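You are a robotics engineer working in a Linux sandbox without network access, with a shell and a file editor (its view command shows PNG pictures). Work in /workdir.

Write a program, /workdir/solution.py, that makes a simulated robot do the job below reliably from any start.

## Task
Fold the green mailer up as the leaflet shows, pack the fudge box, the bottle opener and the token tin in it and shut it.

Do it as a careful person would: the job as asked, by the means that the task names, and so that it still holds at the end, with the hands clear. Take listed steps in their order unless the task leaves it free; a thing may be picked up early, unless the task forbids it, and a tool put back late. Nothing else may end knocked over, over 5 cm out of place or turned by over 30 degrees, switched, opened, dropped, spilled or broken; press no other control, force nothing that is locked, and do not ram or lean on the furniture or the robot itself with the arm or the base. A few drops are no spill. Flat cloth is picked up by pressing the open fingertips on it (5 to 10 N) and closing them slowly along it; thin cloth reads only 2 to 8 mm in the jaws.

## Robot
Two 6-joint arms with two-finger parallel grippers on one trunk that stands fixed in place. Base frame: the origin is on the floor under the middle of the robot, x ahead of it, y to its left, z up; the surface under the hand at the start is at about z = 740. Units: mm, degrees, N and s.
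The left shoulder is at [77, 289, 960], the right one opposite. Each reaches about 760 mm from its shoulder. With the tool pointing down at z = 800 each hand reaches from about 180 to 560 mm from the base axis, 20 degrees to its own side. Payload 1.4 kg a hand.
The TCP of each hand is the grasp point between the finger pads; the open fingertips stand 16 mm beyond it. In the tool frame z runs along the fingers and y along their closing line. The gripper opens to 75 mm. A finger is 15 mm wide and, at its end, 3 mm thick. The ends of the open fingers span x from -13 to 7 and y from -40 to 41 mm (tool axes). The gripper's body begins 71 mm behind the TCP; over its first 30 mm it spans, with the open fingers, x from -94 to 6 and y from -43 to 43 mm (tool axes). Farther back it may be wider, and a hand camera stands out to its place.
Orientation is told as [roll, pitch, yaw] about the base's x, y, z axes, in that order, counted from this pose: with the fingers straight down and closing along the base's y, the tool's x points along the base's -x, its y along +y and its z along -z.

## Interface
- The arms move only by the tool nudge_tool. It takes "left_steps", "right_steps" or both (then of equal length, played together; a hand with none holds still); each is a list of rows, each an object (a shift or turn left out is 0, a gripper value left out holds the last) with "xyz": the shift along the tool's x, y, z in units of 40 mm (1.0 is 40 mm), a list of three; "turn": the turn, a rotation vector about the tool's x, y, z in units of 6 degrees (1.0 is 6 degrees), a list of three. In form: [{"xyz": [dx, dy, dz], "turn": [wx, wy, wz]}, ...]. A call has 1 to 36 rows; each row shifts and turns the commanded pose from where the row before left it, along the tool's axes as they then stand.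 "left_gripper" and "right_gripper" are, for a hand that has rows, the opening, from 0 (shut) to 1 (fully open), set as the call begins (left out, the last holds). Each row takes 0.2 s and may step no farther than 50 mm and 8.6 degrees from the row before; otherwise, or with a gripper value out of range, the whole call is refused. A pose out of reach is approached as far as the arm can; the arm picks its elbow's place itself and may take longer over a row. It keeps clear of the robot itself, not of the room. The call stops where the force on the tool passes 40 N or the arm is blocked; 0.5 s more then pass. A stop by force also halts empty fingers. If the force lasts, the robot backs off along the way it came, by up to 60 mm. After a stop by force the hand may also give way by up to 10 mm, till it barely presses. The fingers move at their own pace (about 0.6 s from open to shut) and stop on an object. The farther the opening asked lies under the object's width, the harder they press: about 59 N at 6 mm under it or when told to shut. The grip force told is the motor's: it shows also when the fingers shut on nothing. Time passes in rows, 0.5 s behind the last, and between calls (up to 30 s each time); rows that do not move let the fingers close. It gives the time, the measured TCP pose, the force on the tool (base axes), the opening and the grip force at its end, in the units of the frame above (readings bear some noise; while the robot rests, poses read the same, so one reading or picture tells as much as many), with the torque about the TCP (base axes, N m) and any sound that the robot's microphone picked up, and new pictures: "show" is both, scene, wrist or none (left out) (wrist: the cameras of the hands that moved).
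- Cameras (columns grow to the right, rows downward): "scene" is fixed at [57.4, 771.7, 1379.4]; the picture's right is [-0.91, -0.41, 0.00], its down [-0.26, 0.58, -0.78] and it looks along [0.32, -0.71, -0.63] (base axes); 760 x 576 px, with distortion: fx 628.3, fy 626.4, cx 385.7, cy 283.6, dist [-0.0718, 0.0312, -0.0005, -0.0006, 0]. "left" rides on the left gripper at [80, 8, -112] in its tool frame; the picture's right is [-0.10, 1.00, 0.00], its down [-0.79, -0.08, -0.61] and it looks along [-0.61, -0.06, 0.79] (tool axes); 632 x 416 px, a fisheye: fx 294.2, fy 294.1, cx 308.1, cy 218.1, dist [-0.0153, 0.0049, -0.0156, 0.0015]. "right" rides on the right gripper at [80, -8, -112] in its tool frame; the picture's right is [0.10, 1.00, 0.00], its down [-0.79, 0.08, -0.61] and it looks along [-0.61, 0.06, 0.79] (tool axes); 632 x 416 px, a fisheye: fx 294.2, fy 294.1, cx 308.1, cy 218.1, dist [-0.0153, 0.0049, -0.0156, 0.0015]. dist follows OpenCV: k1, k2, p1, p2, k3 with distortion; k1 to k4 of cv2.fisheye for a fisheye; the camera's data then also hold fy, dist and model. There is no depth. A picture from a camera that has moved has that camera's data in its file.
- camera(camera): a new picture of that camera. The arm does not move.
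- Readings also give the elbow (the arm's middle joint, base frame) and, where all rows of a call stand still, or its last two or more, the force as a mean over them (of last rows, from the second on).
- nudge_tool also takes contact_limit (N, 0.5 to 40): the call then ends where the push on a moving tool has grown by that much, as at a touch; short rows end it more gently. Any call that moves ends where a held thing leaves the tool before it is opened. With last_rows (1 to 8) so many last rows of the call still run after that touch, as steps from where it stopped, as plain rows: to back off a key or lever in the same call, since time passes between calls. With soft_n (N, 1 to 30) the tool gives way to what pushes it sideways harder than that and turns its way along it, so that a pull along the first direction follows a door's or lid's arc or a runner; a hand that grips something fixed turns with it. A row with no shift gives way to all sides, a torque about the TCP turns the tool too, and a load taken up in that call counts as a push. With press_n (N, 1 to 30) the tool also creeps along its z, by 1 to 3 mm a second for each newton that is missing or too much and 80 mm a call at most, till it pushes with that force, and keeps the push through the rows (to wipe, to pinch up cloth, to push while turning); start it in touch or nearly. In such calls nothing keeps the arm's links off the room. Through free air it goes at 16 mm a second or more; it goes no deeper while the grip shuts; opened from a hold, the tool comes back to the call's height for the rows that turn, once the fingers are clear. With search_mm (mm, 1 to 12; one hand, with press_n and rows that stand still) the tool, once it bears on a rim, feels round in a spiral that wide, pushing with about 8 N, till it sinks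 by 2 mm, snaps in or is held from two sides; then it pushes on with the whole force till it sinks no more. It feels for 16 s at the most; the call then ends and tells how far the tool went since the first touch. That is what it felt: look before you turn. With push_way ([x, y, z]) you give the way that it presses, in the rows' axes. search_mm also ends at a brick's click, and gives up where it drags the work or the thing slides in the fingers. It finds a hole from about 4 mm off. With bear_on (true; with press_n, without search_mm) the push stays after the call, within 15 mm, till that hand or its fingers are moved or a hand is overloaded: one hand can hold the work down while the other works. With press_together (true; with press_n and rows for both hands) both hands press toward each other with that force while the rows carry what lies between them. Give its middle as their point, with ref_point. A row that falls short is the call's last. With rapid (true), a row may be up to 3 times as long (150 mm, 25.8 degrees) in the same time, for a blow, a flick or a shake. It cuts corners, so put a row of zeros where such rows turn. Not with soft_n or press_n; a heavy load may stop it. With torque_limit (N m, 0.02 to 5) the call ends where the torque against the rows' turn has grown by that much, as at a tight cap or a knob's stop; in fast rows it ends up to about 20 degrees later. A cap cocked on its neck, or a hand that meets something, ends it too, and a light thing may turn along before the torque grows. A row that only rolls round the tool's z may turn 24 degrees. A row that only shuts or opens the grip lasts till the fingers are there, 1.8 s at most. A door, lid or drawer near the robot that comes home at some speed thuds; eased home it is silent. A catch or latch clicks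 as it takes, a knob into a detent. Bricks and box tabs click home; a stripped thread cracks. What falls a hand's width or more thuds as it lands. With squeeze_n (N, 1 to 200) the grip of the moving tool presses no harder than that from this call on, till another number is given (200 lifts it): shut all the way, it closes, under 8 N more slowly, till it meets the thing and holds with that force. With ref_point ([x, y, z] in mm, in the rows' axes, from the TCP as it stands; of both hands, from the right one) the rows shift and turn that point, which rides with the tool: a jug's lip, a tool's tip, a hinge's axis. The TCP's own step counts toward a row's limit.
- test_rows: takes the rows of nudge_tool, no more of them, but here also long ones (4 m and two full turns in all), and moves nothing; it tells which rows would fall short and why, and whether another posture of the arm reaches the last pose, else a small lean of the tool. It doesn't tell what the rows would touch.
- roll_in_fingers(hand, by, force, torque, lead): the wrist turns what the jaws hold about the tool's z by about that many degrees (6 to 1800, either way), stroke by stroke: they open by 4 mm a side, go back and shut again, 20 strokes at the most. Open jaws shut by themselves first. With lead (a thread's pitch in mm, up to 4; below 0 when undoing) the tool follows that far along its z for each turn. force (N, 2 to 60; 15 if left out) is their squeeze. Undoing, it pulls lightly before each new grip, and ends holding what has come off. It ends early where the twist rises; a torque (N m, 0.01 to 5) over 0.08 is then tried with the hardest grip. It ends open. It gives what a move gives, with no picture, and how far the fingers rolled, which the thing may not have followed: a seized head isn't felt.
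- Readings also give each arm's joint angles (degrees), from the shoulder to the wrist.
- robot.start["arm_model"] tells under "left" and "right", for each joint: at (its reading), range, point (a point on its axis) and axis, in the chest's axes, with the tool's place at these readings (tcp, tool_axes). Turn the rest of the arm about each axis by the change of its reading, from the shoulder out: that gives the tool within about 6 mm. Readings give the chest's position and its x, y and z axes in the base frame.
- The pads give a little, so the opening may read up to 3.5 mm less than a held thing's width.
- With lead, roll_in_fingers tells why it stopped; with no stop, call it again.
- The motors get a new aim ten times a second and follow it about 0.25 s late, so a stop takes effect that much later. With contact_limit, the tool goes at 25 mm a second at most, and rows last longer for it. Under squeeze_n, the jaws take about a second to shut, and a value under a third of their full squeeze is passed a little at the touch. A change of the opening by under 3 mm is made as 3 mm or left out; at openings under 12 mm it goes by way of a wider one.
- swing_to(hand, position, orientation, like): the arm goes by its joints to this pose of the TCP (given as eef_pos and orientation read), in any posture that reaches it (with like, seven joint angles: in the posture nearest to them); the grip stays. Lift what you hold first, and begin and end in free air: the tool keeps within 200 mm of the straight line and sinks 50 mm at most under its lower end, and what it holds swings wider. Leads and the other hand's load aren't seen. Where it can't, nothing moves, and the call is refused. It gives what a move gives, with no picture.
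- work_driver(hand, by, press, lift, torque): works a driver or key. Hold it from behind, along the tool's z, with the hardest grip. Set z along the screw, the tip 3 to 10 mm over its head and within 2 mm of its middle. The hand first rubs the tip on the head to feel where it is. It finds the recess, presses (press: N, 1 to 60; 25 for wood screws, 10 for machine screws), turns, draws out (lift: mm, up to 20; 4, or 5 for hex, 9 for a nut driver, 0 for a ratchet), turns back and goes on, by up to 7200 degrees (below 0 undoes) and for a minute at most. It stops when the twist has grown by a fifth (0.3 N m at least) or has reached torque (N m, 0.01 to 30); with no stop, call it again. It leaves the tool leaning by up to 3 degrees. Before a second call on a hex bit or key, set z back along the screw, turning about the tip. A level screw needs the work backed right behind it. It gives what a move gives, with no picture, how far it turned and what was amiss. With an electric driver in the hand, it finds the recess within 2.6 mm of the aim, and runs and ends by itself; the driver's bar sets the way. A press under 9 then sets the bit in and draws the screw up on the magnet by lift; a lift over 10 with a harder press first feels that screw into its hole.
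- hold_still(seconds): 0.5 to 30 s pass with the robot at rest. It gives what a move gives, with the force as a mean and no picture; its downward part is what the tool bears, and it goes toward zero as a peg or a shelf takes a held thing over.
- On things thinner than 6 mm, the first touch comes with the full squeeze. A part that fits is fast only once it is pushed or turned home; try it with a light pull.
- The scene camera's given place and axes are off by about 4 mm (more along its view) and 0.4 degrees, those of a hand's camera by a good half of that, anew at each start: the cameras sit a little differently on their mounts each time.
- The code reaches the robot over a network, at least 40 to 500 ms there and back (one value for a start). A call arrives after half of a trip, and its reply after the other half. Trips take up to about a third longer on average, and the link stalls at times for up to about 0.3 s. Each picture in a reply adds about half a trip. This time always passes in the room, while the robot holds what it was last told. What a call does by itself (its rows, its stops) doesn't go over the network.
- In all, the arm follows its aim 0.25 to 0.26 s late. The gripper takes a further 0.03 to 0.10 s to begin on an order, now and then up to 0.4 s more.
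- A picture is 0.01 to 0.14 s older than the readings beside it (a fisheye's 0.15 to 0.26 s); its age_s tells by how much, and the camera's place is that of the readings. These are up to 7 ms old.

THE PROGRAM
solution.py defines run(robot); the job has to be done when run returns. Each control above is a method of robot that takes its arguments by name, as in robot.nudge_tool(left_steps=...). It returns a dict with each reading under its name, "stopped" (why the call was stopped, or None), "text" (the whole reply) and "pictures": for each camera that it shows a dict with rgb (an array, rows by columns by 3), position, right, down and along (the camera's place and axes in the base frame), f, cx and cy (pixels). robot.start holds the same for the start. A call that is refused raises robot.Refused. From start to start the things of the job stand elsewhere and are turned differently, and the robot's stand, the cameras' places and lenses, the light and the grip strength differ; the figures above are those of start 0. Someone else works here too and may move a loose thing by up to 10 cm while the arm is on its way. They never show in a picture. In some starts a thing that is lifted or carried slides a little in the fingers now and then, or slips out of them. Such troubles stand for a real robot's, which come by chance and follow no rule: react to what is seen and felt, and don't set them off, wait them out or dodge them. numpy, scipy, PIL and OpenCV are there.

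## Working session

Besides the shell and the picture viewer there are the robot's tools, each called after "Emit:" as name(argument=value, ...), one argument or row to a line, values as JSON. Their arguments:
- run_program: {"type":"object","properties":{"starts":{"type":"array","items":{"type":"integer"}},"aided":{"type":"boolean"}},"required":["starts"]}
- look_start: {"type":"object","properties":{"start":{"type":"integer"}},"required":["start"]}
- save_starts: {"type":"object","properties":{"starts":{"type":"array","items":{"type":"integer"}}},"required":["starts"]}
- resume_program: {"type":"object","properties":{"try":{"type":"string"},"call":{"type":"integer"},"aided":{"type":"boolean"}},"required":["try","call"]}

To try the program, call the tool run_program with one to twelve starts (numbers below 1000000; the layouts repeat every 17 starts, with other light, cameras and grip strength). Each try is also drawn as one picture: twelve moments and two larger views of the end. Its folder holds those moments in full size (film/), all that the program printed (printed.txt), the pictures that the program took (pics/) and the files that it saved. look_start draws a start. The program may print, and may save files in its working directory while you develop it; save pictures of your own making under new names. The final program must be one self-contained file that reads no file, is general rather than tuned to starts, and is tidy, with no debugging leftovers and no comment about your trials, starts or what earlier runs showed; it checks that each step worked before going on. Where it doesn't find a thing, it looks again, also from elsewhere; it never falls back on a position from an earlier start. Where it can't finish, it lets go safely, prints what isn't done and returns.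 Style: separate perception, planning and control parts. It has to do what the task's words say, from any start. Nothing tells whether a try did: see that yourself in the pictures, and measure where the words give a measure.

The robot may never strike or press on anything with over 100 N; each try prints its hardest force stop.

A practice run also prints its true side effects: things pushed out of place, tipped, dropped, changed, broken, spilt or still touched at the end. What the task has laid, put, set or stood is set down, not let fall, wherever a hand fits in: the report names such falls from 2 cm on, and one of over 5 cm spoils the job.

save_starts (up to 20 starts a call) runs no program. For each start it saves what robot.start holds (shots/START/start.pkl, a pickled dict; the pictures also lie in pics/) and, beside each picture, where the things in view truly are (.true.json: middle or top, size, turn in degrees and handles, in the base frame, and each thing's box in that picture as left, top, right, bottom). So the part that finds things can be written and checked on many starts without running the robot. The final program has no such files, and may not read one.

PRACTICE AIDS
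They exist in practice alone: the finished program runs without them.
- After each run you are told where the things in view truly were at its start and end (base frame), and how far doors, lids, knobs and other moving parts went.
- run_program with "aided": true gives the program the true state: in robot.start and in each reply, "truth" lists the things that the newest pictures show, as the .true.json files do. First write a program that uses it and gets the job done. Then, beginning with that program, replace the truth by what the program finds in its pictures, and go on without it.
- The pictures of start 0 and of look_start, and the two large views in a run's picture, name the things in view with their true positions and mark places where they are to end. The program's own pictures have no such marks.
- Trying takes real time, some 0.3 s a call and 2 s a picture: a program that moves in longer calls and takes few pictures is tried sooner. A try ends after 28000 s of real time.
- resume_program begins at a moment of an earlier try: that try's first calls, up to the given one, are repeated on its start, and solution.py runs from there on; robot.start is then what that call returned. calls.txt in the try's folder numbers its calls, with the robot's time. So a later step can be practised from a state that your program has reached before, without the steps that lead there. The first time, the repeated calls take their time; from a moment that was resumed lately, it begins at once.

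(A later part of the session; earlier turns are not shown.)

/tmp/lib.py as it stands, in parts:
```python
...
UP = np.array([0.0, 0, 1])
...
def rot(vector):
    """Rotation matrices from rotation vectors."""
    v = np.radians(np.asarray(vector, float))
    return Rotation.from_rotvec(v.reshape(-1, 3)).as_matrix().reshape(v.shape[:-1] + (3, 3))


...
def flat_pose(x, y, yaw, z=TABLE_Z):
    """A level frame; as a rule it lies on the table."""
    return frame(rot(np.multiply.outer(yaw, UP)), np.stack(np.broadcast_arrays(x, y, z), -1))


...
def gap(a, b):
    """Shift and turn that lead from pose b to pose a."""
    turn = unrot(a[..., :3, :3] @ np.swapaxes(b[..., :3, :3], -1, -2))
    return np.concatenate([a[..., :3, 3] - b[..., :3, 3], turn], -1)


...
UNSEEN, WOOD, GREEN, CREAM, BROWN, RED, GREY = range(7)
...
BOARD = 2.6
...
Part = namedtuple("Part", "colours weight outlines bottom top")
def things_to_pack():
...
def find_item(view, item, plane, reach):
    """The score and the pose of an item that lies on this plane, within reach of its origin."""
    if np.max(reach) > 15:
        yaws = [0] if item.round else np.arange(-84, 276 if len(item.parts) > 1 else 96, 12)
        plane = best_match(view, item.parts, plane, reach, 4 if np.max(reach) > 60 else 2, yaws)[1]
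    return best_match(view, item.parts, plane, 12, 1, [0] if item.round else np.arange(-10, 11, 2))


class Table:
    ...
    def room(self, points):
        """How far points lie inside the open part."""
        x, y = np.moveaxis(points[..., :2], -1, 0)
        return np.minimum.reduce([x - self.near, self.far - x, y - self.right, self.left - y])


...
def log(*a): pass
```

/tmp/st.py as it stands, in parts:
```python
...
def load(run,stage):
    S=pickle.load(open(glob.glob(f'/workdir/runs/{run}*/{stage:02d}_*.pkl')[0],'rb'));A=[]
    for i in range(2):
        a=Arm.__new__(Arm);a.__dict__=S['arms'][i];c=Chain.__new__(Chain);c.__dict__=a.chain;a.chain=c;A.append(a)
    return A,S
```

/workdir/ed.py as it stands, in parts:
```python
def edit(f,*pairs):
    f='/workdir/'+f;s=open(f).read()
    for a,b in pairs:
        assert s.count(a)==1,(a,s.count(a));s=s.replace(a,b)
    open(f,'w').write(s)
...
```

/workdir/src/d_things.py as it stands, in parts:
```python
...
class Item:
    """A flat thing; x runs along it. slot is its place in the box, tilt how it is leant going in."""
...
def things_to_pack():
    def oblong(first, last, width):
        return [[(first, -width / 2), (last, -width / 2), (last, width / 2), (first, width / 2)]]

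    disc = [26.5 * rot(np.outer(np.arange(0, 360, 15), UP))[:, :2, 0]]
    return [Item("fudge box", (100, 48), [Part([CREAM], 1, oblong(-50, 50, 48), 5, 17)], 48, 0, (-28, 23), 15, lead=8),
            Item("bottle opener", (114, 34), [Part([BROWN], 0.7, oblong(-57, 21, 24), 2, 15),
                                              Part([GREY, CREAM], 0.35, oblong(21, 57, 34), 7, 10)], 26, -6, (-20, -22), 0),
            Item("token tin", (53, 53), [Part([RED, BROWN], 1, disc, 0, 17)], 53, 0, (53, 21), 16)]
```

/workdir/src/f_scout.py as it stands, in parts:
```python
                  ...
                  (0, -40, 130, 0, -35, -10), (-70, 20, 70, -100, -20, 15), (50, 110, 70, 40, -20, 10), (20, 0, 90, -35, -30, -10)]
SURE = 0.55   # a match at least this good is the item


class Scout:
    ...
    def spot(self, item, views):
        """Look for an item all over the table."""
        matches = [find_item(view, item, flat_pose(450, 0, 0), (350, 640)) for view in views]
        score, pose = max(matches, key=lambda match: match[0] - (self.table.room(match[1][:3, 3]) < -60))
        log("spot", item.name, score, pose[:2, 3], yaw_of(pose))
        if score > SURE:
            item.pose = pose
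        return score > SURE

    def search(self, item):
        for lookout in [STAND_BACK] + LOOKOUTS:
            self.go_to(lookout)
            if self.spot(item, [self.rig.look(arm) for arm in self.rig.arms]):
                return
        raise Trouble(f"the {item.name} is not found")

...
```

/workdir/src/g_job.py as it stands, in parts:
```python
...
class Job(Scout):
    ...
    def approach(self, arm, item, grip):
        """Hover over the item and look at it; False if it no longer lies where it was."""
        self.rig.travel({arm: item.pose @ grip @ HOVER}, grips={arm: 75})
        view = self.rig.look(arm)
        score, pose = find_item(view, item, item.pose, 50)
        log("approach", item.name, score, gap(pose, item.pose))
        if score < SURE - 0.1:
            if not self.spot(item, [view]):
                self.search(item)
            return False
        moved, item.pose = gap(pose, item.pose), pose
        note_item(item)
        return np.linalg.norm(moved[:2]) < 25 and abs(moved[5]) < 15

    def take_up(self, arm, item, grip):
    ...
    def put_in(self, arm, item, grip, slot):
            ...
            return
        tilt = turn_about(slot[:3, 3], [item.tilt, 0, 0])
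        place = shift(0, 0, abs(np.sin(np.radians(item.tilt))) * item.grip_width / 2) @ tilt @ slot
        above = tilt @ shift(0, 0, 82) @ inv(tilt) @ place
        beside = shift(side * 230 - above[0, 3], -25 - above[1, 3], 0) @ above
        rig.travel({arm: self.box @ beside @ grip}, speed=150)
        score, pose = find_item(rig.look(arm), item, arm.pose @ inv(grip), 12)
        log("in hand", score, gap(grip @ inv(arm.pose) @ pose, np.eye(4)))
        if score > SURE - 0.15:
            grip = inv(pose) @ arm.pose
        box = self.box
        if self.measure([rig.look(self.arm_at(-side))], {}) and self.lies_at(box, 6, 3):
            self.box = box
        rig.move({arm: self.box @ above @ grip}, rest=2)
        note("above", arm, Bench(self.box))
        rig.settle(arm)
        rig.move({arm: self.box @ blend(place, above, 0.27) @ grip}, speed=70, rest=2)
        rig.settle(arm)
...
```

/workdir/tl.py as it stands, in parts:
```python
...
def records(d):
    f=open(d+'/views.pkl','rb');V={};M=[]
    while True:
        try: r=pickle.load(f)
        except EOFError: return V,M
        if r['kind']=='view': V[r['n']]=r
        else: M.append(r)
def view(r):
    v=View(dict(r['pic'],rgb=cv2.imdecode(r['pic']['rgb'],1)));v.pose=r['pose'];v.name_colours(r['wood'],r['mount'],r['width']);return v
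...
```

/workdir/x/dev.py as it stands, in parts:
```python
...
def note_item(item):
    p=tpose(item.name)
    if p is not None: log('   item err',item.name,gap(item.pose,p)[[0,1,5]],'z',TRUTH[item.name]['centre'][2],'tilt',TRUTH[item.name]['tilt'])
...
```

View /tmp/v.png

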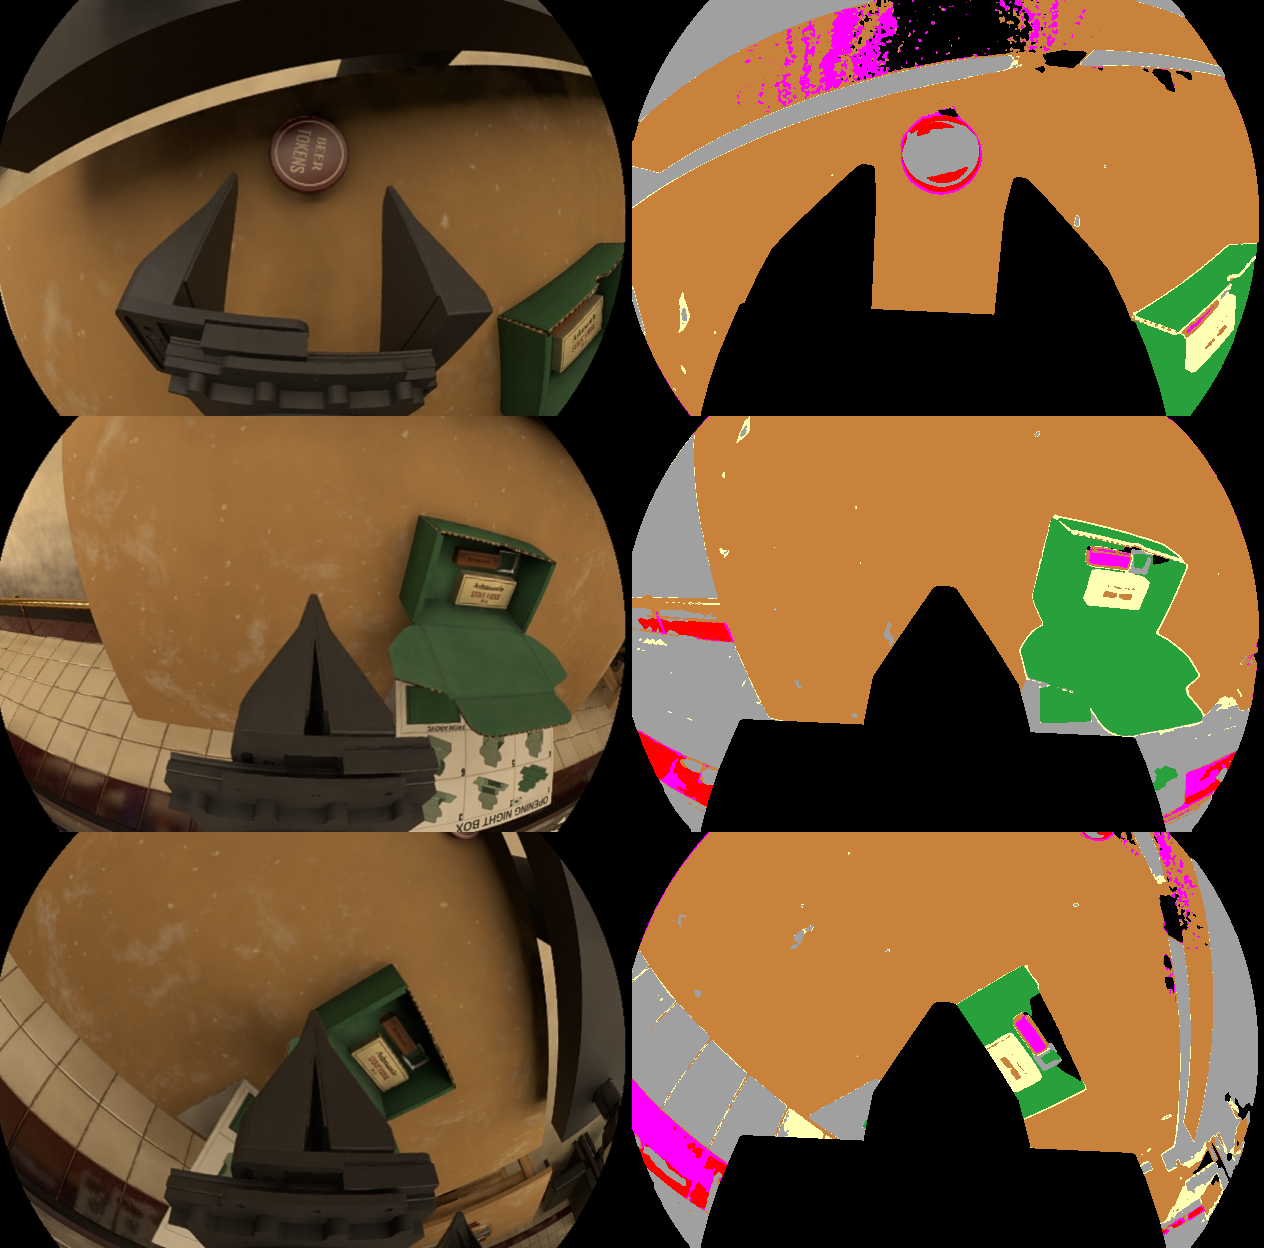

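```bash
cd /workdir; grep -h "^in box" -B0 runs/05*/log.txt runs/04[6-9]*/log.txt | awk '{print $3, $4}' | tr -d '[,' | awk '{k=($2>30)?"tin":($2<-24?"fudge":"opener"); print k,$1}' | sort | awk '{a[$1]=a[$1]" "$2} END{for(k in a) print k,a[k]}'
grep -h "^in hand" runs/05*/log.txt | awk '{print $3}' | sort -n | head -20 | tr '\n' ' '; echo
grep -h "^approach" runs/05[0-3]*/log.txt runs/054_start9*/log.txt | awk '{print $2,$4,$5,$6}' | sort -k2 -n | head -20
cat > /tmp/b.py <<'E'
import sys;sys.path.insert(0,'/workdir');from tl import *
from multiprocessing import Pool
disc = [26.5 * rot(np.outer(np.arange(0, 360, 15), UP))[:, :2, 0]]
A=things_to_pack()[2];B=things_to_pack()[2];B.parts=[Part([RED,BROWN],0.45,disc,0,17),Part([RED,BROWN,GREY],0.55,disc,0,17)]
def f(d):
    V,M=records(d);out=[]
    T=None
    for n,r in V.items():
        if n>24 and n%3: continue
        t={x['name']:x for x in r['truth'] or []}.get('token tin')
        v=view(r);res=[]
        for it in (A,B):
            s,p=find_item(v,it,flat_pose(450,0,0),(350,640))
            e=np.linalg.norm((p[:2,3]-(r['gauge']@[*t['centre'][:2],0,1])[:2])) if t else 999
            res.append((s,e,p[0,3],p[1,3]))
        out.append(res)
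    return d,np.array(out)
with Pool(2) as P:
    for d,o in P.map(f,sorted(glob.glob('/workdir/runs/054*')+glob.glob('/workdir/runs/053*'))):
        for k in (0,1):
            g=o[:,k,1]<35;bad=o[~g,k];bad=bad[np.argsort(-bad[:,0])][:3]
            print(d[-12:],k,'true',np.round(np.percentile(o[g,k,0],[0,10,50,100])*100),g.sum(),'false',[(round(b[0],2),int(b[2]),int(b[3])) for b in bad])
E
time python3 /tmp/b.py
```

```text
fudge                                             0.76 0.76 0.77 0.78 0.79 0.8 0.8 0.8 0.8 0.81 0.81 0.81 0.81
tin  0.36 0.6 0.61 0.62 0.63 0.64 0.66 0.68 0.68 0.68 0.68 0.7 0.7
opener  0.38 0.39 0.41 0.42 0.45 0.46 0.48 0.49 0.49 0.5 0.51 0.54 0.54 0.56 0.57 0.78 0.78 0.79
0.28 0.36 0.44 0.45 0.45 0.45 0.46 0.46 0.46 0.46 0.46 0.47 0.48 0.48 0.48 0.49 0.5 0.51 0.53 0.54 
token 0.09 [-37.0, 62.0,
bottle 0.1 [-56.1, -44.7,
bottle 0.45 [62.8, 9.6,
bottle 0.59 [7.2, -5.8,
fudge 0.59 [58.4, -9.5,
bottle 0.61 [-12.1, -21.0,
bottle 0.62 [7.0, -0.8,
bottle 0.67 [-1.1, 1.9,
bottle 0.71 [-0.4, 1.4,
bottle 0.72 [-0.1, -2.2,
bottle 0.72 [-2.1, 1.9,
bottle 0.72 [-4.4, 23.9,
bottle 0.72 [-6.0, 38.0,
bottle 0.72 [0.4, -2.8,
bottle 0.72 [2.1, -2.2,
bottle 0.72 [4.8, -1.7,
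bottle 0.73 [-0.1, 2.0,
bottle 0.73 [0.7, -1.9,
bottle 0.73 [1.4, 0.4,
bottle 0.74 [-3.2, -4.9,
/053_start85 0 true [36. 38. 52. 80.] 5 false [(np.float64(0.41), 458, -272), (np.float64(0.4), 433, -407), (np.float64(0.4), 461, -281)]
/053_start85 1 true [42. 46. 65. 82.] 6 false [(np.float64(0.41), 458, -272), (np.float64(0.4), 433, -405), (np.float64(0.4), 432, -408)]
/053_start87 0 true [20. 32. 87. 92.] 23 false [(np.float64(0.76), 318, -185), (np.float64(0.41), 539, -340), (np.float64(0.4), 384, -96)]
/053_start87 1 true [28. 46. 88. 92.] 22 false [(np.float64(0.76), 318, -185), (np.float64(0.4), 384, -96), (np.float64(0.38), 626, -620)]
/053_start88 0 true [28. 51. 91. 94.] 17 false [(np.float64(0.35), 601, -628), (np.float64(0.3), 525, -348), (np.float64(0.26), 468, -420)]
/053_start88 1 true [28. 52. 91. 94.] 17 false [(np.float64(0.37), 602, -628), (np.float64(0.32), 573, -628), (np.float64(0.3), 525, -348)]
/053_start90 0 true [21. 52. 92. 95.] 24 false [(np.float64(0.48), 433, -400), (np.float64(0.46), 435, -396), (np.float64(0.46), 438, -248)]
/053_start90 1 true [21. 57. 93. 95.] 24 false [(np.float64(0.5), 440, -271), (np.float64(0.48), 433, -400), (np.float64(0.46), 435, -396)]
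054_start102 0 true [15. 20. 39. 59.] 22 false [(np.float64(0.4), 470, -285), (np.float64(0.39), 436, -408), (np.float64(0.39), 470, -293)]
054_start102 1 true [45. 47. 60. 73.] 25 false [(np.float64(0.42), 470, -285), (np.float64(0.41), 590, -620), (np.float64(0.39), 589, -620)]
/054_start91 0 true [15. 35. 88. 95.] 32 false [(np.float64(0.39), 622, -564), (np.float64(0.39), 359, -438), (np.float64(0.39), 360, -317)]
/054_start91 1 true [16. 51. 91. 95.] 31 false [(np.float64(0.41), 623, -564), (np.float64(0.39), 359, -438), (np.float64(0.39), 360, -317)]
/054_start92 0 true [52. 78. 88. 94.] 33 false [(np.float64(0.54), 704, -300), (np.float64(0.5), 657, 652), (np.float64(0.45), 650, 652)]
/054_start92 1 true [52. 80. 89. 94.] 33 false [(np.float64(0.55), 704, -300), (np.float64(0.51), 658, 652), (np.float64(0.46), 706, -296)]
/054_start93 0 true [53. 63. 92. 95.] 21 false [(np.float64(0.69), 471, -257), (np.float64(0.58), 389, -233), (np.float64(0.28), 438, -380)]
/054_start93 1 true [55. 63. 93. 95.] 21 false [(np.float64(0.69), 471, -257), (np.float64(0.58), 389, -233), (np.float64(0.33), 785, 303)]
real	0m13.916s
user	0m24.044s
sys	0m1.920s
```

```bash
cd /workdir; cp -r src src_054; cat > /tmp/e.py <<'E'
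import sys;sys.path.insert(0,'/workdir');from ed import edit
edit('src/d_things.py',('''            Item("token tin", (53, 53), [Part([RED, BROWN], 1, disc, 0, 17)], 53, 0, (53, 21), 16)]''',
'''            Item("token tin", (53, 53), [Part([RED, BROWN], 0.45, disc, 0, 17),   # its lid looks grey where it shines
                                         Part([RED, BROWN, GREY], 0.55, disc, 0, 17)], 53, 0, (53, 21), 16)]'''))
edit('src/f_scout.py',('''SURE = 0.55   # a match at least this good is the item
''','''SURE, FAIR = 0.55, 0.33   # how well an item has to match: anywhere, and where it is expected
'''),
('''        matches = [find_item(view, item, flat_pose(450, 0, 0), (350, 640)) for view in views]
        score, pose = max(matches, key=lambda match: match[0] - (self.table.room(match[1][:3, 3]) < -60))
''','''        def doubt(pose):
            others = [other.pose for other in self.items if other is not item and other.pose is not None]
            return (self.table.room(pose[:3, 3]) < -60) + 0.15 * any(np.linalg.norm(gap(pose, other)[:2]) < 35 for other in others)

        matches = [find_item(view, item, flat_pose(450, 0, 0), (350, 640)) for view in views]
        score, pose = max(((score - doubt(pose), pose) for score, pose in matches), key=lambda match: match[0])
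'''))
edit('src/g_job.py',('''        if score < SURE - 0.1:
            if not self.spot(item, [view]):
                self.search(item)
            return False
        moved, item.pose = gap(pose, item.pose), pose
        note_item(item)
        return np.linalg.norm(moved[:2]) < 25 and abs(moved[5]) < 15
''','''        moved = gap(pose, item.pose)
        if score > FAIR and np.linalg.norm(moved[:2]) < 25 and abs(moved[5]) < 15:
            item.pose = pose
            note_item(item)
            return True
        if not self.spot(item, [view]):
            self.search(item)
        return False
'''),
('''        if score > SURE - 0.15:
            grip =''','''        if score > FAIR:
            grip ='''),
('''        if score > SURE - 0.15:
            item.pose = pose''','''        if score > FAIR:
            item.pose = pose'''))
E
python3 /tmp/e.py; ./mk -16 0 99 free | tail -3
cat > /tmp/c.py <<'E'
import sys;sys.path.insert(0,'/workdir');from tl import *
import re
for d in sorted(glob.glob('/workdir/runs/054*')+glob.glob('/workdir/runs/053*')):
    V,M=records(d)
    st={f[-30:]:pickle.load(open(f,'rb')) for f in glob.glob(d+'/1[234]_*.pkl')}
    for k,S in sorted(st.items(),key=lambda x:x[1]['t']):
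        r=[r for r in V.values() if r['t']<=S['t']+.5]
        r=[x for x in r if x['width']>60][-1]
        v=view(r);box=S['job']['box'];its=things_to_pack();side=1 if S['poses'][2][1,3]<=60 else -1
        print(d[-10:],k[-16:],r['arm'],[round(float(find_item(v,it,box@flat_pose(it.slot[0]*side,it.slot[1],0,BOARD),25)[0]),2) for it in its])
E
python3 /tmp/c.py
```

```text
tuck_in:move({worker: bench.place([by_edge(48, angle) fo => left tuck:finger=4 | right lid:finger=1
tuck_in:move({worker: bench.place(astride(lid, tuck - 16 => right lid:finger=0

53_start85 ottle_opener.pkl left [0.8, 0.23, 0.0]
53_start85 he_token_tin.pkl right [0.58, 0.39, 0.03]
53_start87 ottle_opener.pkl left [0.76, 0.23, 0.0]
53_start87 he_token_tin.pkl right [0.61, 0.54, 0.06]
53_start87 ease_the_lid.pkl right [0.66, 0.52, 0.74]
53_start88 ottle_opener.pkl left [0.81, 0.24, 0.0]
53_start88 he_token_tin.pkl right [0.61, 0.49, 0.04]
53_start88 ease_the_lid.pkl right [0.69, 0.48, 0.73]
53_start90 ottle_opener.pkl left [0.78, 0.22, 0.01]
53_start90 he_token_tin.pkl right [0.66, 0.57, 0.05]
53_start90 ease_the_lid.pkl right [0.66, 0.51, 0.69]
4_start102 ottle_opener.pkl left [0.8, 0.23, 0.0]
4_start102 he_token_tin.pkl right [0.61, 0.42, -0.01]
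54_start91 ottle_opener.pkl left [0.76, 0.23, 0.0]
54_start91 he_token_tin.pkl right [0.62, 0.56, 0.06]
54_start91 ease_the_lid.pkl right [0.66, 0.51, 0.73]
54_start92 ottle_opener.pkl left [0.82, 0.23, 0.02]
54_start92 he_token_tin.pkl right [0.65, 0.54, 0.06]
54_start92 ease_the_lid.pkl right [0.65, 0.48, 0.67]
54_start93 ottle_opener.pkl left [0.8, 0.23, 0.0]
54_start93 he_token_tin.pkl right [0.65, 0.46, -0.03]
54_start93 ease_the_lid.pkl right [0.71, 0.44, 0.72]
```

Emit:
run_program(
  starts=[119,103,106,114],
  aided=true,
)

```text
start 119: the program ran to its end; ended at 1185 s after 626 calls; force stops 0; side effects: none; picture: runs/055_start119/film.png
truly, at the start (base frame, mm): green mailer middle [362.0, 49.0, 741.0], turned 65.0 degrees; fudge box middle [244.0, 335.0, 748.0], turned -111.0 degrees; green mailer inside top [359.0, 50.0, 743.0], turned 65.0 degrees; bottle opener middle [499.0, -297.0, 748.0], turned -38.0 degrees; token tin middle [206.0, -227.0, 748.0], turned -25.0 degrees; green mailer left wall top middle [292.0, -100.0, 741.0], turned to 0.0 degrees (shut 90.0, open 0.0); green mailer left inner wall middle [277.0, -131.0, 741.0], turned to 0.0 degrees (shut 90.0, open 0.0); green mailer back wall middle [281.0, 88.0, 741.0], turned to -0.0 degrees (shut 90.0, open 0.0); green mailer left outer wall middle [307.0, -69.0, 741.0], turned to -0.0 degrees (shut 90.0, open 0.0); green mailer left front ear middle [391.0, -99.0, 741.0], turned to -0.0 degrees (shut 90.0, open 0.0); green mailer right back ear middle [334.0, 196.0, 741.0], turned to 0.0 degrees (shut 90.0, open 0.0); green mailer right outer wall middle [418.0, 166.0, 741.0], turned to -0.0 degrees (shut 90.0, open 0.0); green mailer lid middle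 [200.0, 126.0, 741.0], turned to -0.0 degrees (shut 90.0, open 0.0); green mailer left back ear middle [230.0, -22.0, 741.0], turned to 0.0 degrees (shut 90.0, open 0.0); green mailer right lid wing middle [247.0, 226.0, 741.0], turned to 0.0 degrees (shut 90.0, open 0.0); green mailer right wall top middle [433.0, 198.0, 741.0], turned to 0.0 degrees (shut 90.0, open 0.0)
truly, at the end (base frame, mm): green mailer left wall top middle [446.0, 102.0, 804.0], turned to 93.6 degrees (shut 90.0, open 0.0); green mailer right wall top middle [441.0, -89.0, 804.0], turned to 93.6 degrees (shut 90.0, open 0.0); green mailer left outer wall middle [446.0, 105.0, 773.0], turned to 89.6 degrees (shut 90.0, open 0.0); green mailer left lid wing middle [446.0, 94.0, 779.0], turned to 89.0 degrees (shut 90.0, open 0.0); green mailer left inner wall middle [446.0, 98.0, 773.0], turned to 85.7 degrees (shut 90.0, open 0.0); green mailer right outer wall middle [440.0, -92.0, 773.0], turned to 89.6 degrees (shut 90.0, open 0.0); green mailer right lid wing middle [441.0, -81.0, 779.0], turned to 89.0 degrees (shut 90.0, open 0.0); green mailer right inner wall middle [441.0, -85.0, 773.0], turned to 85.8 degrees (shut 90.0, open 0.0); green mailer lid middle [443.0, 6.0, 802.0], turned to 91.1 degrees (shut 90.0, open 0.0); green mailer front wall middle [384.0, 8.0, 773.0], turned to 89.2 degrees (shut 90.0, open 0.0); green mailer tuck flap middle [387.0, 8.0, 772.0], turned to 88.5 degrees (shut 90.0, open 0.0); green mailer back wall middle [501.0, 5.0, 773.0], turned to 91.2 degrees (shut 90.0, open 0.0); leaflet middle [751.0, 153.0, 873.0], turned -90.0 degrees
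truly, parts that move: green mailer left wall top turns from 90 (shut) to 0 (open) degrees: 0 at the start, -0.3 to 99.8 on the way, 93.6 at the end; green mailer left inner wall turns from 90 (shut) to 0 (open) degrees: 0 at the start, -0.3 to 112.1 on the way, 85.7 at the end; green mailer back wall turns from 90 (shut) to 0 (open) degrees: -0 at the start, -0.3 to 160 on the way, 91.2 at the end; green mailer left outer wall turns from 90 (shut) to 0 (open) degrees: -0 at the start, -0.1 to 90.4 on the way, 89.6 at the end; green mailer left front ear turns from 90 (shut) to 0 (open) degrees: -0 at the start, -59.3 to 145.8 on the way, 89.5 at the end; green mailer right back ear turns from 90 (shut) to 0 (open) degrees: 0 at the start, -74.4 to 147 on the way, 89.5 at the end; green mailer right outer wall turns from 90 (shut) to 0 (open) degrees: -0 at the start, -0 to 90.4 on the way, 89.6 at the end; green mailer lid turns from 90 (shut) to 0 (open) degrees: -0 at the start, -25.4 to 91.1 on the way, 91.1 at the end
done 1184

start 103: the program ran to its end; ended at 972 s after 599 calls; force stops 0; side effects: none; picture: runs/055_start103/film.png
truly, at the start (base frame, mm): green mailer middle [428.0, 87.0, 741.0], turned -89.0 degrees; fudge box middle [593.0, 320.0, 748.0], turned -144.0 degrees; green mailer inside top [432.0, 87.0, 743.0], turned -89.0 degrees; bottle opener middle [352.0, -376.0, 748.0], turned 141.0 degrees; token tin middle [316.0, -199.0, 748.0], turned 134.0 degrees; green mailer left front ear middle [336.0, 206.0, 741.0], turned to -0.0 degrees (shut 90.0, open 0.0); green mailer front wall middle [338.0, 85.0, 741.0], turned to 0.0 degrees (shut 90.0, open 0.0); green mailer left outer wall middle [425.0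, 217.0, 741.0], turned to -0.0 degrees (shut 90.0, open 0.0); green mailer left wall top middle [425.0, 252.0, 741.0], turned to 0.0 degrees (shut 90.0, open 0.0); green mailer right front ear middle [341.0, -36.0, 741.0], turned to -0.0 degrees (shut 90.0, open 0.0); green mailer left inner wall middle [424.0, 286.0, 741.0], turned to 0.0 degrees (shut 90.0, open 0.0); green mailer right inner wall middle [432.0, -112.0, 741.0], turned to 0.0 degrees (shut 90.0, open 0.0); green mailer right wall top middle [431.0, -78.0, 741.0], turned to 0.0 degrees (shut 90.0, open 0.0); green mailer right outer wall middle [430.0, -43.0, 741.0], turned to -0.0 degrees (shut 90.0, open 0.0); green mailer left back ear middle [515.0, 210.0, 741.0], turned to 0.0 degrees (shut 90.0, open 0.0); green mailer back wall middle [518.0, 89.0, 741.0], turned to -0.0 degrees (shut 90.0, open 0.0)
truly, at the end (base frame, mm): green mailer left wall top middle [441.0, 102.0, 804.0], turned to 94.2 degrees (shut 90.0, open 0.0); green mailer right wall top middle [431.0, -88.0, 804.0], turned to 94.0 degrees (shut 90.0, open 0.0); green mailer left outer wall middle [441.0, 106.0, 773.0], turned to 89.6 degrees (shut 90.0, open 0.0); green mailer left lid wing middle [441.0, 94.0, 779.0], turned to 89.0 degrees (shut 90.0, open 0.0); green mailer right outer wall middle [431.0, -91.0, 773.0], turned to 89.6 degrees (shut 90.0, open 0.0); green mailer left inner wall middle [440.0, 98.0, 773.0], turned to 85.1 degrees (shut 90.0, open 0.0); green mailer right lid wing middle [432.0, -80.0, 779.0], turned to 89.0 degrees (shut 90.0, open 0.0); green mailer right inner wall middle [431.0, -84.0, 773.0], turned to 85.3 degrees (shut 90.0, open 0.0); green mailer lid middle [436.0, 7.0, 802.0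], turned to 91.3 degrees (shut 90.0, open 0.0); green mailer front wall middle [377.0, 10.0, 773.0], turned to 89.3 degrees (shut 90.0, open 0.0); green mailer tuck flap middle [380.0, 10.0, 772.0], turned to 88.3 degrees (shut 90.0, open 0.0); green mailer back wall middle [494.0, 4.0, 773.0], turned to 91.0 degrees (shut 90.0, open 0.0)
truly, parts that move: green mailer left front ear turns from 90 (shut) to 0 (open) degrees: -0 at the start, -56.7 to 145 on the way, 89.5 at the end; green mailer front wall turns from 90 (shut) to 0 (open) degrees: 0 at the start, 0 to 157.6 on the way, 89.3 at the end; green mailer left outer wall turns from 90 (shut) to 0 (open) degrees: -0 at the start, -0.1 to 90.4 on the way, 89.6 at the end; green mailer left wall top turns from 90 (shut) to 0 (open) degrees: 0 at the start, -0.3 to 99.7 on the way, 94.2 at the end; green mailer right front ear turns from 90 (shut) to 0 (open) degrees: -0 at the start, -56.7 to 143 on the way, 89.5 at the end; green mailer left inner wall turns from 90 (shut) to 0 (open) degrees: 0 at the start, 0 to 108.4 on the way, 85.1 at the end; green mailer right inner wall turns from 90 (shut) to 0 (open) degrees: 0 at the start, 0 to 110.2 on the way, 85.3 at the end; green mailer right wall top turns from 90 (shut) to 0 (open) degrees: 0 at the start, 0 to 98 on the way, 94 at the end
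done 972

start 106: the program ran to its end; ended at 1028 s after 552 calls; force stops 0; side effects: none; picture: runs/055_start106/film.png
truly, at the start (base frame, mm): green mailer middle [391.0, -108.0, 741.0], turned 26.0 degrees; fudge box middle [374.0, 326.0, 748.0], turned -40.0 degrees; green mailer inside top [389.0, -104.0, 743.0], turned 26.0 degrees; bottle opener middle [487.0, -338.0, 748.0], turned -63.0 degrees; token tin middle [236.0, -382.0, 748.0], turned 33.0 degrees; green mailer lid middle [312.0, 54.0, 741.0], turned to -0.0 degrees (shut 90.0, open 0.0); green mailer left lid wing middle [213.0, 6.0, 741.0], turned to 0.0 degrees (shut 90.0, open 0.0); green mailer tuck flap middle [275.0, 130.0, 741.0], turned to -0.0 degrees (shut 90.0, open 0.0); green mailer back wall middle [351.0, -26.0, 741.0], turned to -0.0 degrees (shut 90.0, open 0.0); green mailer left back ear middle [243.0, -80.0, 741.0], turned to 0.0 degrees (shut 90.0, open 0.0); green mailer right lid wing middle [411.0, 103.0, 741.0], turned to 0.0 degrees (shut 90.0, open 0.0); green mailer left front ear middle [321.0, -241.0, 741.0], turned to -0.0 degrees (shut 90.0, open 0.0); green mailer right back ear middle [461.0, 26.0, 741.0], turned to 0.0 degrees (shut 90.0, open 0.0); green mailer left outer wall middle [274.0, -164.0, 741.0], turned to -0.0 degrees (shut 90.0, open 0.0); green mailer left wall top middle [243.0, -180.0, 741.0], turned to 0.0 degrees (shut 90.0, open 0.0); green mailer left inner wall middle [212.0, -195.0, 741.0], turned to 0.0 degrees (shut 90.0, open 0.0)
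truly, at the end (base frame, mm): green mailer left wall top middle [440.0, 98.0, 804.0], turned to 93.3 degrees (shut 90.0, open 0.0); green mailer right wall top middle [432.0, -92.0, 804.0], turned to 93.3 degrees (shut 90.0, open 0.0); green mailer left outer wall middle [440.0, 101.0, 773.0], turned to 89.6 degrees (shut 90.0, open 0.0); green mailer left lid wing middle [441.0, 90.0, 779.0], turned to 89.0 degrees (shut 90.0, open 0.0); green mailer left inner wall middle [440.0, 94.0, 773.0], turned to 86.0 degrees (shut 90.0, open 0.0); green mailer right outer wall middle [432.0, -96.0, 773.0], turned to 89.6 degrees (shut 90.0, open 0.0); green mailer right lid wing middle [433.0, -85.0, 779.0], turned to 89.0 degrees (shut 90.0, open 0.0); green mailer right inner wall middle [432.0, -89.0, 773.0], turned to 86.1 degrees (shut 90.0, open 0.0); green mailer lid middle [436.0, 3.0, 802.0], turned to 91.3 degrees (shut 90.0, open 0.0); green mailer front wall middle [377.0, 5.0, 773.0], turned to 89.3 degrees (shut 90.0, open 0.0); green mailer tuck flap middle [380.0, 5.0, 772.0], turned to 88.3 degrees (shut 90.0, open 0.0); green mailer back wall middle [494.0, 0.0, 773.0], turned to 91.0 degrees (shut 90.0, open 0.0); leaflet middle [730.0, -17.0, 873.0], turned -95.0 degrees
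truly, parts that move: green mailer lid turns from 90 (shut) to 0 (open) degrees: -0 at the start, -25 to 91.5 on the way, 91.3 at the end; green mailer left lid wing turns from 90 (shut) to 0 (open) degrees: 0 at the start, -11.4 to 92.5 on the way, 89 at the end; green mailer tuck flap turns from 90 (shut) to 0 (open) degrees: -0 at the start, -2.3 to 117.6 on the way, 88.3 at the end; green mailer back wall turns from 90 (shut) to 0 (open) degrees: -0 at the start, -0.1 to 160.4 on the way, 91 at the end; green mailer left back ear turns from 90 (shut) to 0 (open) degrees: 0 at the start, -75.7 to 147.8 on the way, 89.5 at the end; green mailer right lid wing turns from 90 (shut) to 0 (open) degrees: 0 at the start, -24.8 to 96.2 on the way, 89 at the end; green mailer left front ear turns from 90 (shut) to 0 (open) degrees: -0 at the start, -61.3 to 147.6 on the way, 89.5 at the end; green mailer right back ear turns from 90 (shut) to 0 (open) degrees: 0 at the start, -75.7 to 147.2 on the way, 89.5 at the end
done 1028

start 114: the program ran to its end; ended at 1147 s after 564 calls; force stops 1, the hardest at 40 N; side effects: none; picture: runs/055_start114/film.png
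truly, at the start (base frame, mm): green mailer middle [320.0, -74.0, 741.0], turned -67.0 degrees; fudge box middle [413.0, 294.0, 748.0], turned -107.0 degrees; green mailer inside top [323.0, -72.0, 743.0], turned -67.0 degrees; bottle opener middle [252.0, -273.0, 748.0], turned -6.0 degrees; token tin middle [302.0, -360.0, 748.0], turned -76.0 degrees; green mailer left outer wall middle [268.0, 46.0, 741.0], turned to -0.0 degrees (shut 90.0, open 0.0); green mailer right front ear middle [286.0, -220.0, 741.0], turned to -0.0 degrees (shut 90.0, open 0.0); green mailer left wall top middle [254.0, 78.0, 741.0], turned to 0.0 degrees (shut 90.0, open 0.0); green mailer left front ear middle [190.0, 2.0, 741.0], turned to -0.0 degrees (shut 90.0, open 0.0); green mailer left inner wall middle [241.0, 109.0, 741.0], turned to 0.0 degrees (shut 90.0, open 0.0); green mailer left back ear middle [353.0, 73.0, 741.0], turned to 0.0 degrees (shut 90.0, open 0.0); green mailer right wall top middle [385.0, -225.0, 741.0], turned to 0.0 degrees (shut 90.0, open 0.0); green mailer right outer wall middle [371.0, -193.0, 741.0], turned to -0.0 degrees (shut 90.0, open 0.0); green mailer right inner wall middle [399.0, -257.0, 741.0], turned to 0.0 degrees (shut 90.0, open 0.0); green mailer front wall middle [237.0, -109.0, 741.0], turned to 0.0 degrees (shut 90.0, open 0.0); green mailer back wall middle [403.0, -38.0, 741.0], turned to -0.0 degrees (shut 90.0, open 0.0)
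truly, at the end (base frame, mm): green mailer left wall top middle [440.0, 103.0, 804.0], turned to 94.1 degrees (shut 90.0, open 0.0); green mailer right wall top middle [425.0, -87.0, 804.0], turned to 93.6 degrees (shut 90.0, open 0.0); green mailer left outer wall middle [440.0, 106.0, 773.0], turned to 89.6 degrees (shut 90.0, open 0.0); green mailer left lid wing middle [440.0, 95.0, 779.0], turned to 89.0 degrees (shut 90.0, open 0.0); green mailer left inner wall middle [439.0, 99.0, 773.0], turned to 85.2 degrees (shut 90.0, open 0.0); green mailer right outer wall middle [425.0, -90.0, 773.0], turned to 89.6 degrees (shut 90.0, open 0.0); green mailer right lid wing middle [427.0, -79.0, 779.0], turned to 89.0 degrees (shut 90.0, open 0.0); green mailer right inner wall middle [425.0, -83.0, 773.0], turned to 85.8 degrees (shut 90.0, open 0.0); green mailer lid middle [433.0, 8.0, 802.0], turned to 91.4 degrees (shut 90.0, open 0.0); green mailer front wall middle [373.0, 13.0, 773.0], turned to 89.5 degrees (shut 90.0, open 0.0); green mailer tuck flap middle [376.0, 12.0, 772.0], turned to 88.2 degrees (shut 90.0, open 0.0); green mailer back wall middle [491.0, 4.0, 773.0], turned to 90.9 degrees (shut 90.0, open 0.0); leaflet middle [719.0, 47.0, 873.0], turned -87.0 degrees
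truly, parts that move: green mailer left outer wall turns from 90 (shut) to 0 (open) degrees: -0 at the start, -0 to 90.4 on the way, 89.6 at the end; green mailer right front ear turns from 90 (shut) to 0 (open) degrees: -0 at the start, -64.1 to 147.7 on the way, 89.5 at the end; green mailer left wall top turns from 90 (shut) to 0 (open) degrees: 0 at the start, -0.1 to 99.7 on the way, 94.1 at the end; green mailer left front ear turns from 90 (shut) to 0 (open) degrees: -0 at the start, -64.1 to 146.5 on the way, 89.5 at the end; green mailer left inner wall turns from 90 (shut) to 0 (open) degrees: 0 at the start, 0 to 110.4 on the way, 85.2 at the end; green mailer left back ear turns from 90 (shut) to 0 (open) degrees: 0 at the start, -76.5 to 146.3 on the way, 89.5 at the end; green mailer right wall top turns from 90 (shut) to 0 (open) degrees: 0 at the start, 0 to 99.1 on the way, 93.6 at the end; green mailer right outer wall turns from 90 (shut) to 0 (open) degrees: -0 at the start, -0 to 90.4 on the way, 89.6 at the end
done 1145
```

```bash
cd /workdir; cat > retries.py <<'E'
"""retries.py RUN: per start, the stages with more than one measurement, stops and troubles"""
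import sys,glob,re
for d in sorted(glob.glob(f'/workdir/runs/{sys.argv[1]}*')):
    print('#',d.split('/')[-1]);st=None;out=[];seen=0;ev=[];t0=0
    def flush(t):
        if st and (seen>(2 if 'pack' in st else 1) or ev): print(f'  {st} {t-t0:.0f}s seen={seen}',*ev)
    for l in open(d+'/log.txt'):
        if l.startswith('=='):
            t=float(l.split()[-1]);flush(t);st=' '.join(l.split()[1:-1]);seen=0;ev=[];t0=t
        elif ' SEEN' in l: seen+=1
        elif 'UNSEEN' in l: ev.append('UNSEEN')
        elif l.startswith(('STOP','TROUBLE','ASTRAY','FAILED','refused')): ev.append('['+l.strip()[:70]+']')
        elif l.startswith('   ERR'):
            e=[float(x) for x in re.findall(r'-?[\d.]+',l.split(']')[0])]
            if max(map(abs,e[:2]))>4 or abs(e[2])>2.5: ev.append('err'+str(e))
    flush(t0)
E
python3 retries.py 055; python3 retries.py 054_start9; python3 retries.py 053
```

```text
# 055_start103
  00 clear the space 47s seen=2
  01 turn the blank 83s seen=4
  02 loosen the front wall 56s seen=2
  03 loosen the tuck 51s seen=2
  06 turn the mailer 34s seen=2
  15 fold the wings 40s seen=1 UNSEEN
  17 tuck the lid in 56s seen=2
# 055_start106
  00 clear the space 57s seen=2
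  02 loosen the front wall 62s seen=2
  06 turn the mailer 38s seen=2
  13 pack the token tin 72s seen=3
  17 tuck the lid in 61s seen=2
# 055_start114
  00 clear the space 65s seen=2
  01 turn the blank 78s seen=3
  02 loosen the front wall 71s seen=2 [STOP stopped in row 1 (right hand): the force on the tool passed its l] [TROUBLE stopped in row 1 (right hand): the force on the tool passed it]
  06 turn the mailer 40s seen=2
  15 fold the wings 47s seen=1 UNSEEN err[5.8, -1.0, -0.0]
  17 tuck the lid in 68s seen=2
# 055_start119
  00 clear the space 61s seen=2
  01 turn the blank 120s seen=5
  02 loosen the front wall 99s seen=3
  06 turn the mailer 39s seen=2
  13 pack the token tin 77s seen=3 [TROUBLE the right hand cannot reach [ 380. -243.  810.]]
  17 tuck the lid in 64s seen=2 err[0.5, 9.6, 0.6]
# 054_start91
  00 clear the space 50s seen=2
  01 turn the blank 65s seen=3
  02 loosen the front wall 57s seen=2
  06 turn the mailer 34s seen=2
  17 tuck the lid in 93s seen=4 err[0.4, 8.1, 0.2] err[2.2, 16.5, 0.0]
# 054_start92
  00 clear the space 50s seen=2
  01 turn the blank 79s seen=4
  02 loosen the front wall 42s seen=2 [STOP stopped in row 2 (right hand): the force on the tool passed its l] [TROUBLE stopped in row 2 (right hand): the force on the tool passed it]
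  06 turn the mailer 34s seen=2
  12 pack the bottle opener 118s seen=7
  17 tuck the lid in 54s seen=2
# 054_start93
  00 clear the space 57s seen=2
  01 turn the blank 71s seen=3
  02 loosen the front wall 69s seen=2
  04 raise the back wall 65s seen=2 [STOP stopped in row 5 (left hand): the force on the tool passed its li] [TROUBLE stopped in row 5 (left hand): the force on the tool passed its]
  06 turn the mailer 39s seen=2
  17 tuck the lid in 62s seen=2 err[2.0, 9.1, -0.1]
# 053_start85
  00 clear the space 50s seen=2
  01 turn the blank 83s seen=4
  06 turn the mailer 33s seen=2
  12 pack the bottle opener 66s seen=2 [TROUBLE the bottle opener is not found]
  13 pack the token tin 0s seen=8 [STOP stopped in row 17 (right hand): the arm was blocked (arm near the] [TROUBLE stopped in row 17 (right hand): the arm was blocked (arm near ] [STOP stopped in row 17 (right hand): the arm was blocked (arm near the] [TROUBLE stopped in row 17 (right hand): the arm was blocked (arm near ] [STOP stopped in row 17 (right hand): the arm was blocked (arm near the] [TROUBLE stopped in row 17 (right hand): the arm was blocked (arm near ] [STOP stopped in row 16 (right hand): the arm was blocked (arm near the] [TROUBLE stopped in row 16 (right hand): the arm was blocked (arm near ] [STOP stopped in row 16 (right hand): the arm was blocked (arm near the] [TROUBLE stopped in row 16 (right hand): the arm was blocked (arm near ] [STOP stopped in row 17 (right hand): the arm was blocked (arm near the] [TROUBLE stopped in row 17 (right hand): the arm was blocked (arm near ] [STOP stopped in row 17 (right hand): the arm was blocked (arm near the] [TROUBLE stopped in row 17 (right hand): the arm was blocked (arm near ] [STOP stopped in row 16 (right hand): the arm was blocked (arm near the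] [TROUBLE stopped in row 16 (right hand): the arm was blocked (arm near ] [FAILED 13 pack the token tin it did not work to pack the token tin]
# 053_start87
  00 clear the space 76s seen=3
  01 turn the blank 157s seen=7
  02 loosen the front wall 58s seen=2
  06 turn the mailer 35s seen=2
  15 fold the wings 42s seen=1 UNSEEN
  17 tuck the lid in 59s seen=2
# 053_start88
  00 clear the space 78s seen=3
  01 turn the blank 89s seen=4
  06 turn the mailer 36s seen=2
  11 pack the fudge box 77s seen=4
  17 tuck the lid in 54s seen=2
# 053_start90
  00 clear the space 78s seen=3 [STOP stopped in row 2 (right hand): the force on the tool passed its l] [TROUBLE stopped in row 2 (right hand): the force on the tool passed it]
  01 turn the blank 85s seen=4 [STOP stopped in row 4 (left hand): the force on the tool passed its li] [TROUBLE stopped in row 4 (left hand): the force on the tool passed its]
  06 turn the mailer 33s seen=2
  11 pack the fudge box 46s seen=3
  15 fold the wings 39s seen=1 UNSEEN
  17 tuck the lid in 116s seen=4 err[1.6, 7.6, 0.6] [STOP None ['left hand out of reach, approached as far as the arm can: ] [refused it found no way there; nothing moved] [TROUBLE a hand fell short of its pose] [STOP None ['left hand out of reach, approached as far as the arm can: ] [refused it found no way there; nothing moved] [STOP None ['right hand out of reach, approached as far as the arm can:]
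```

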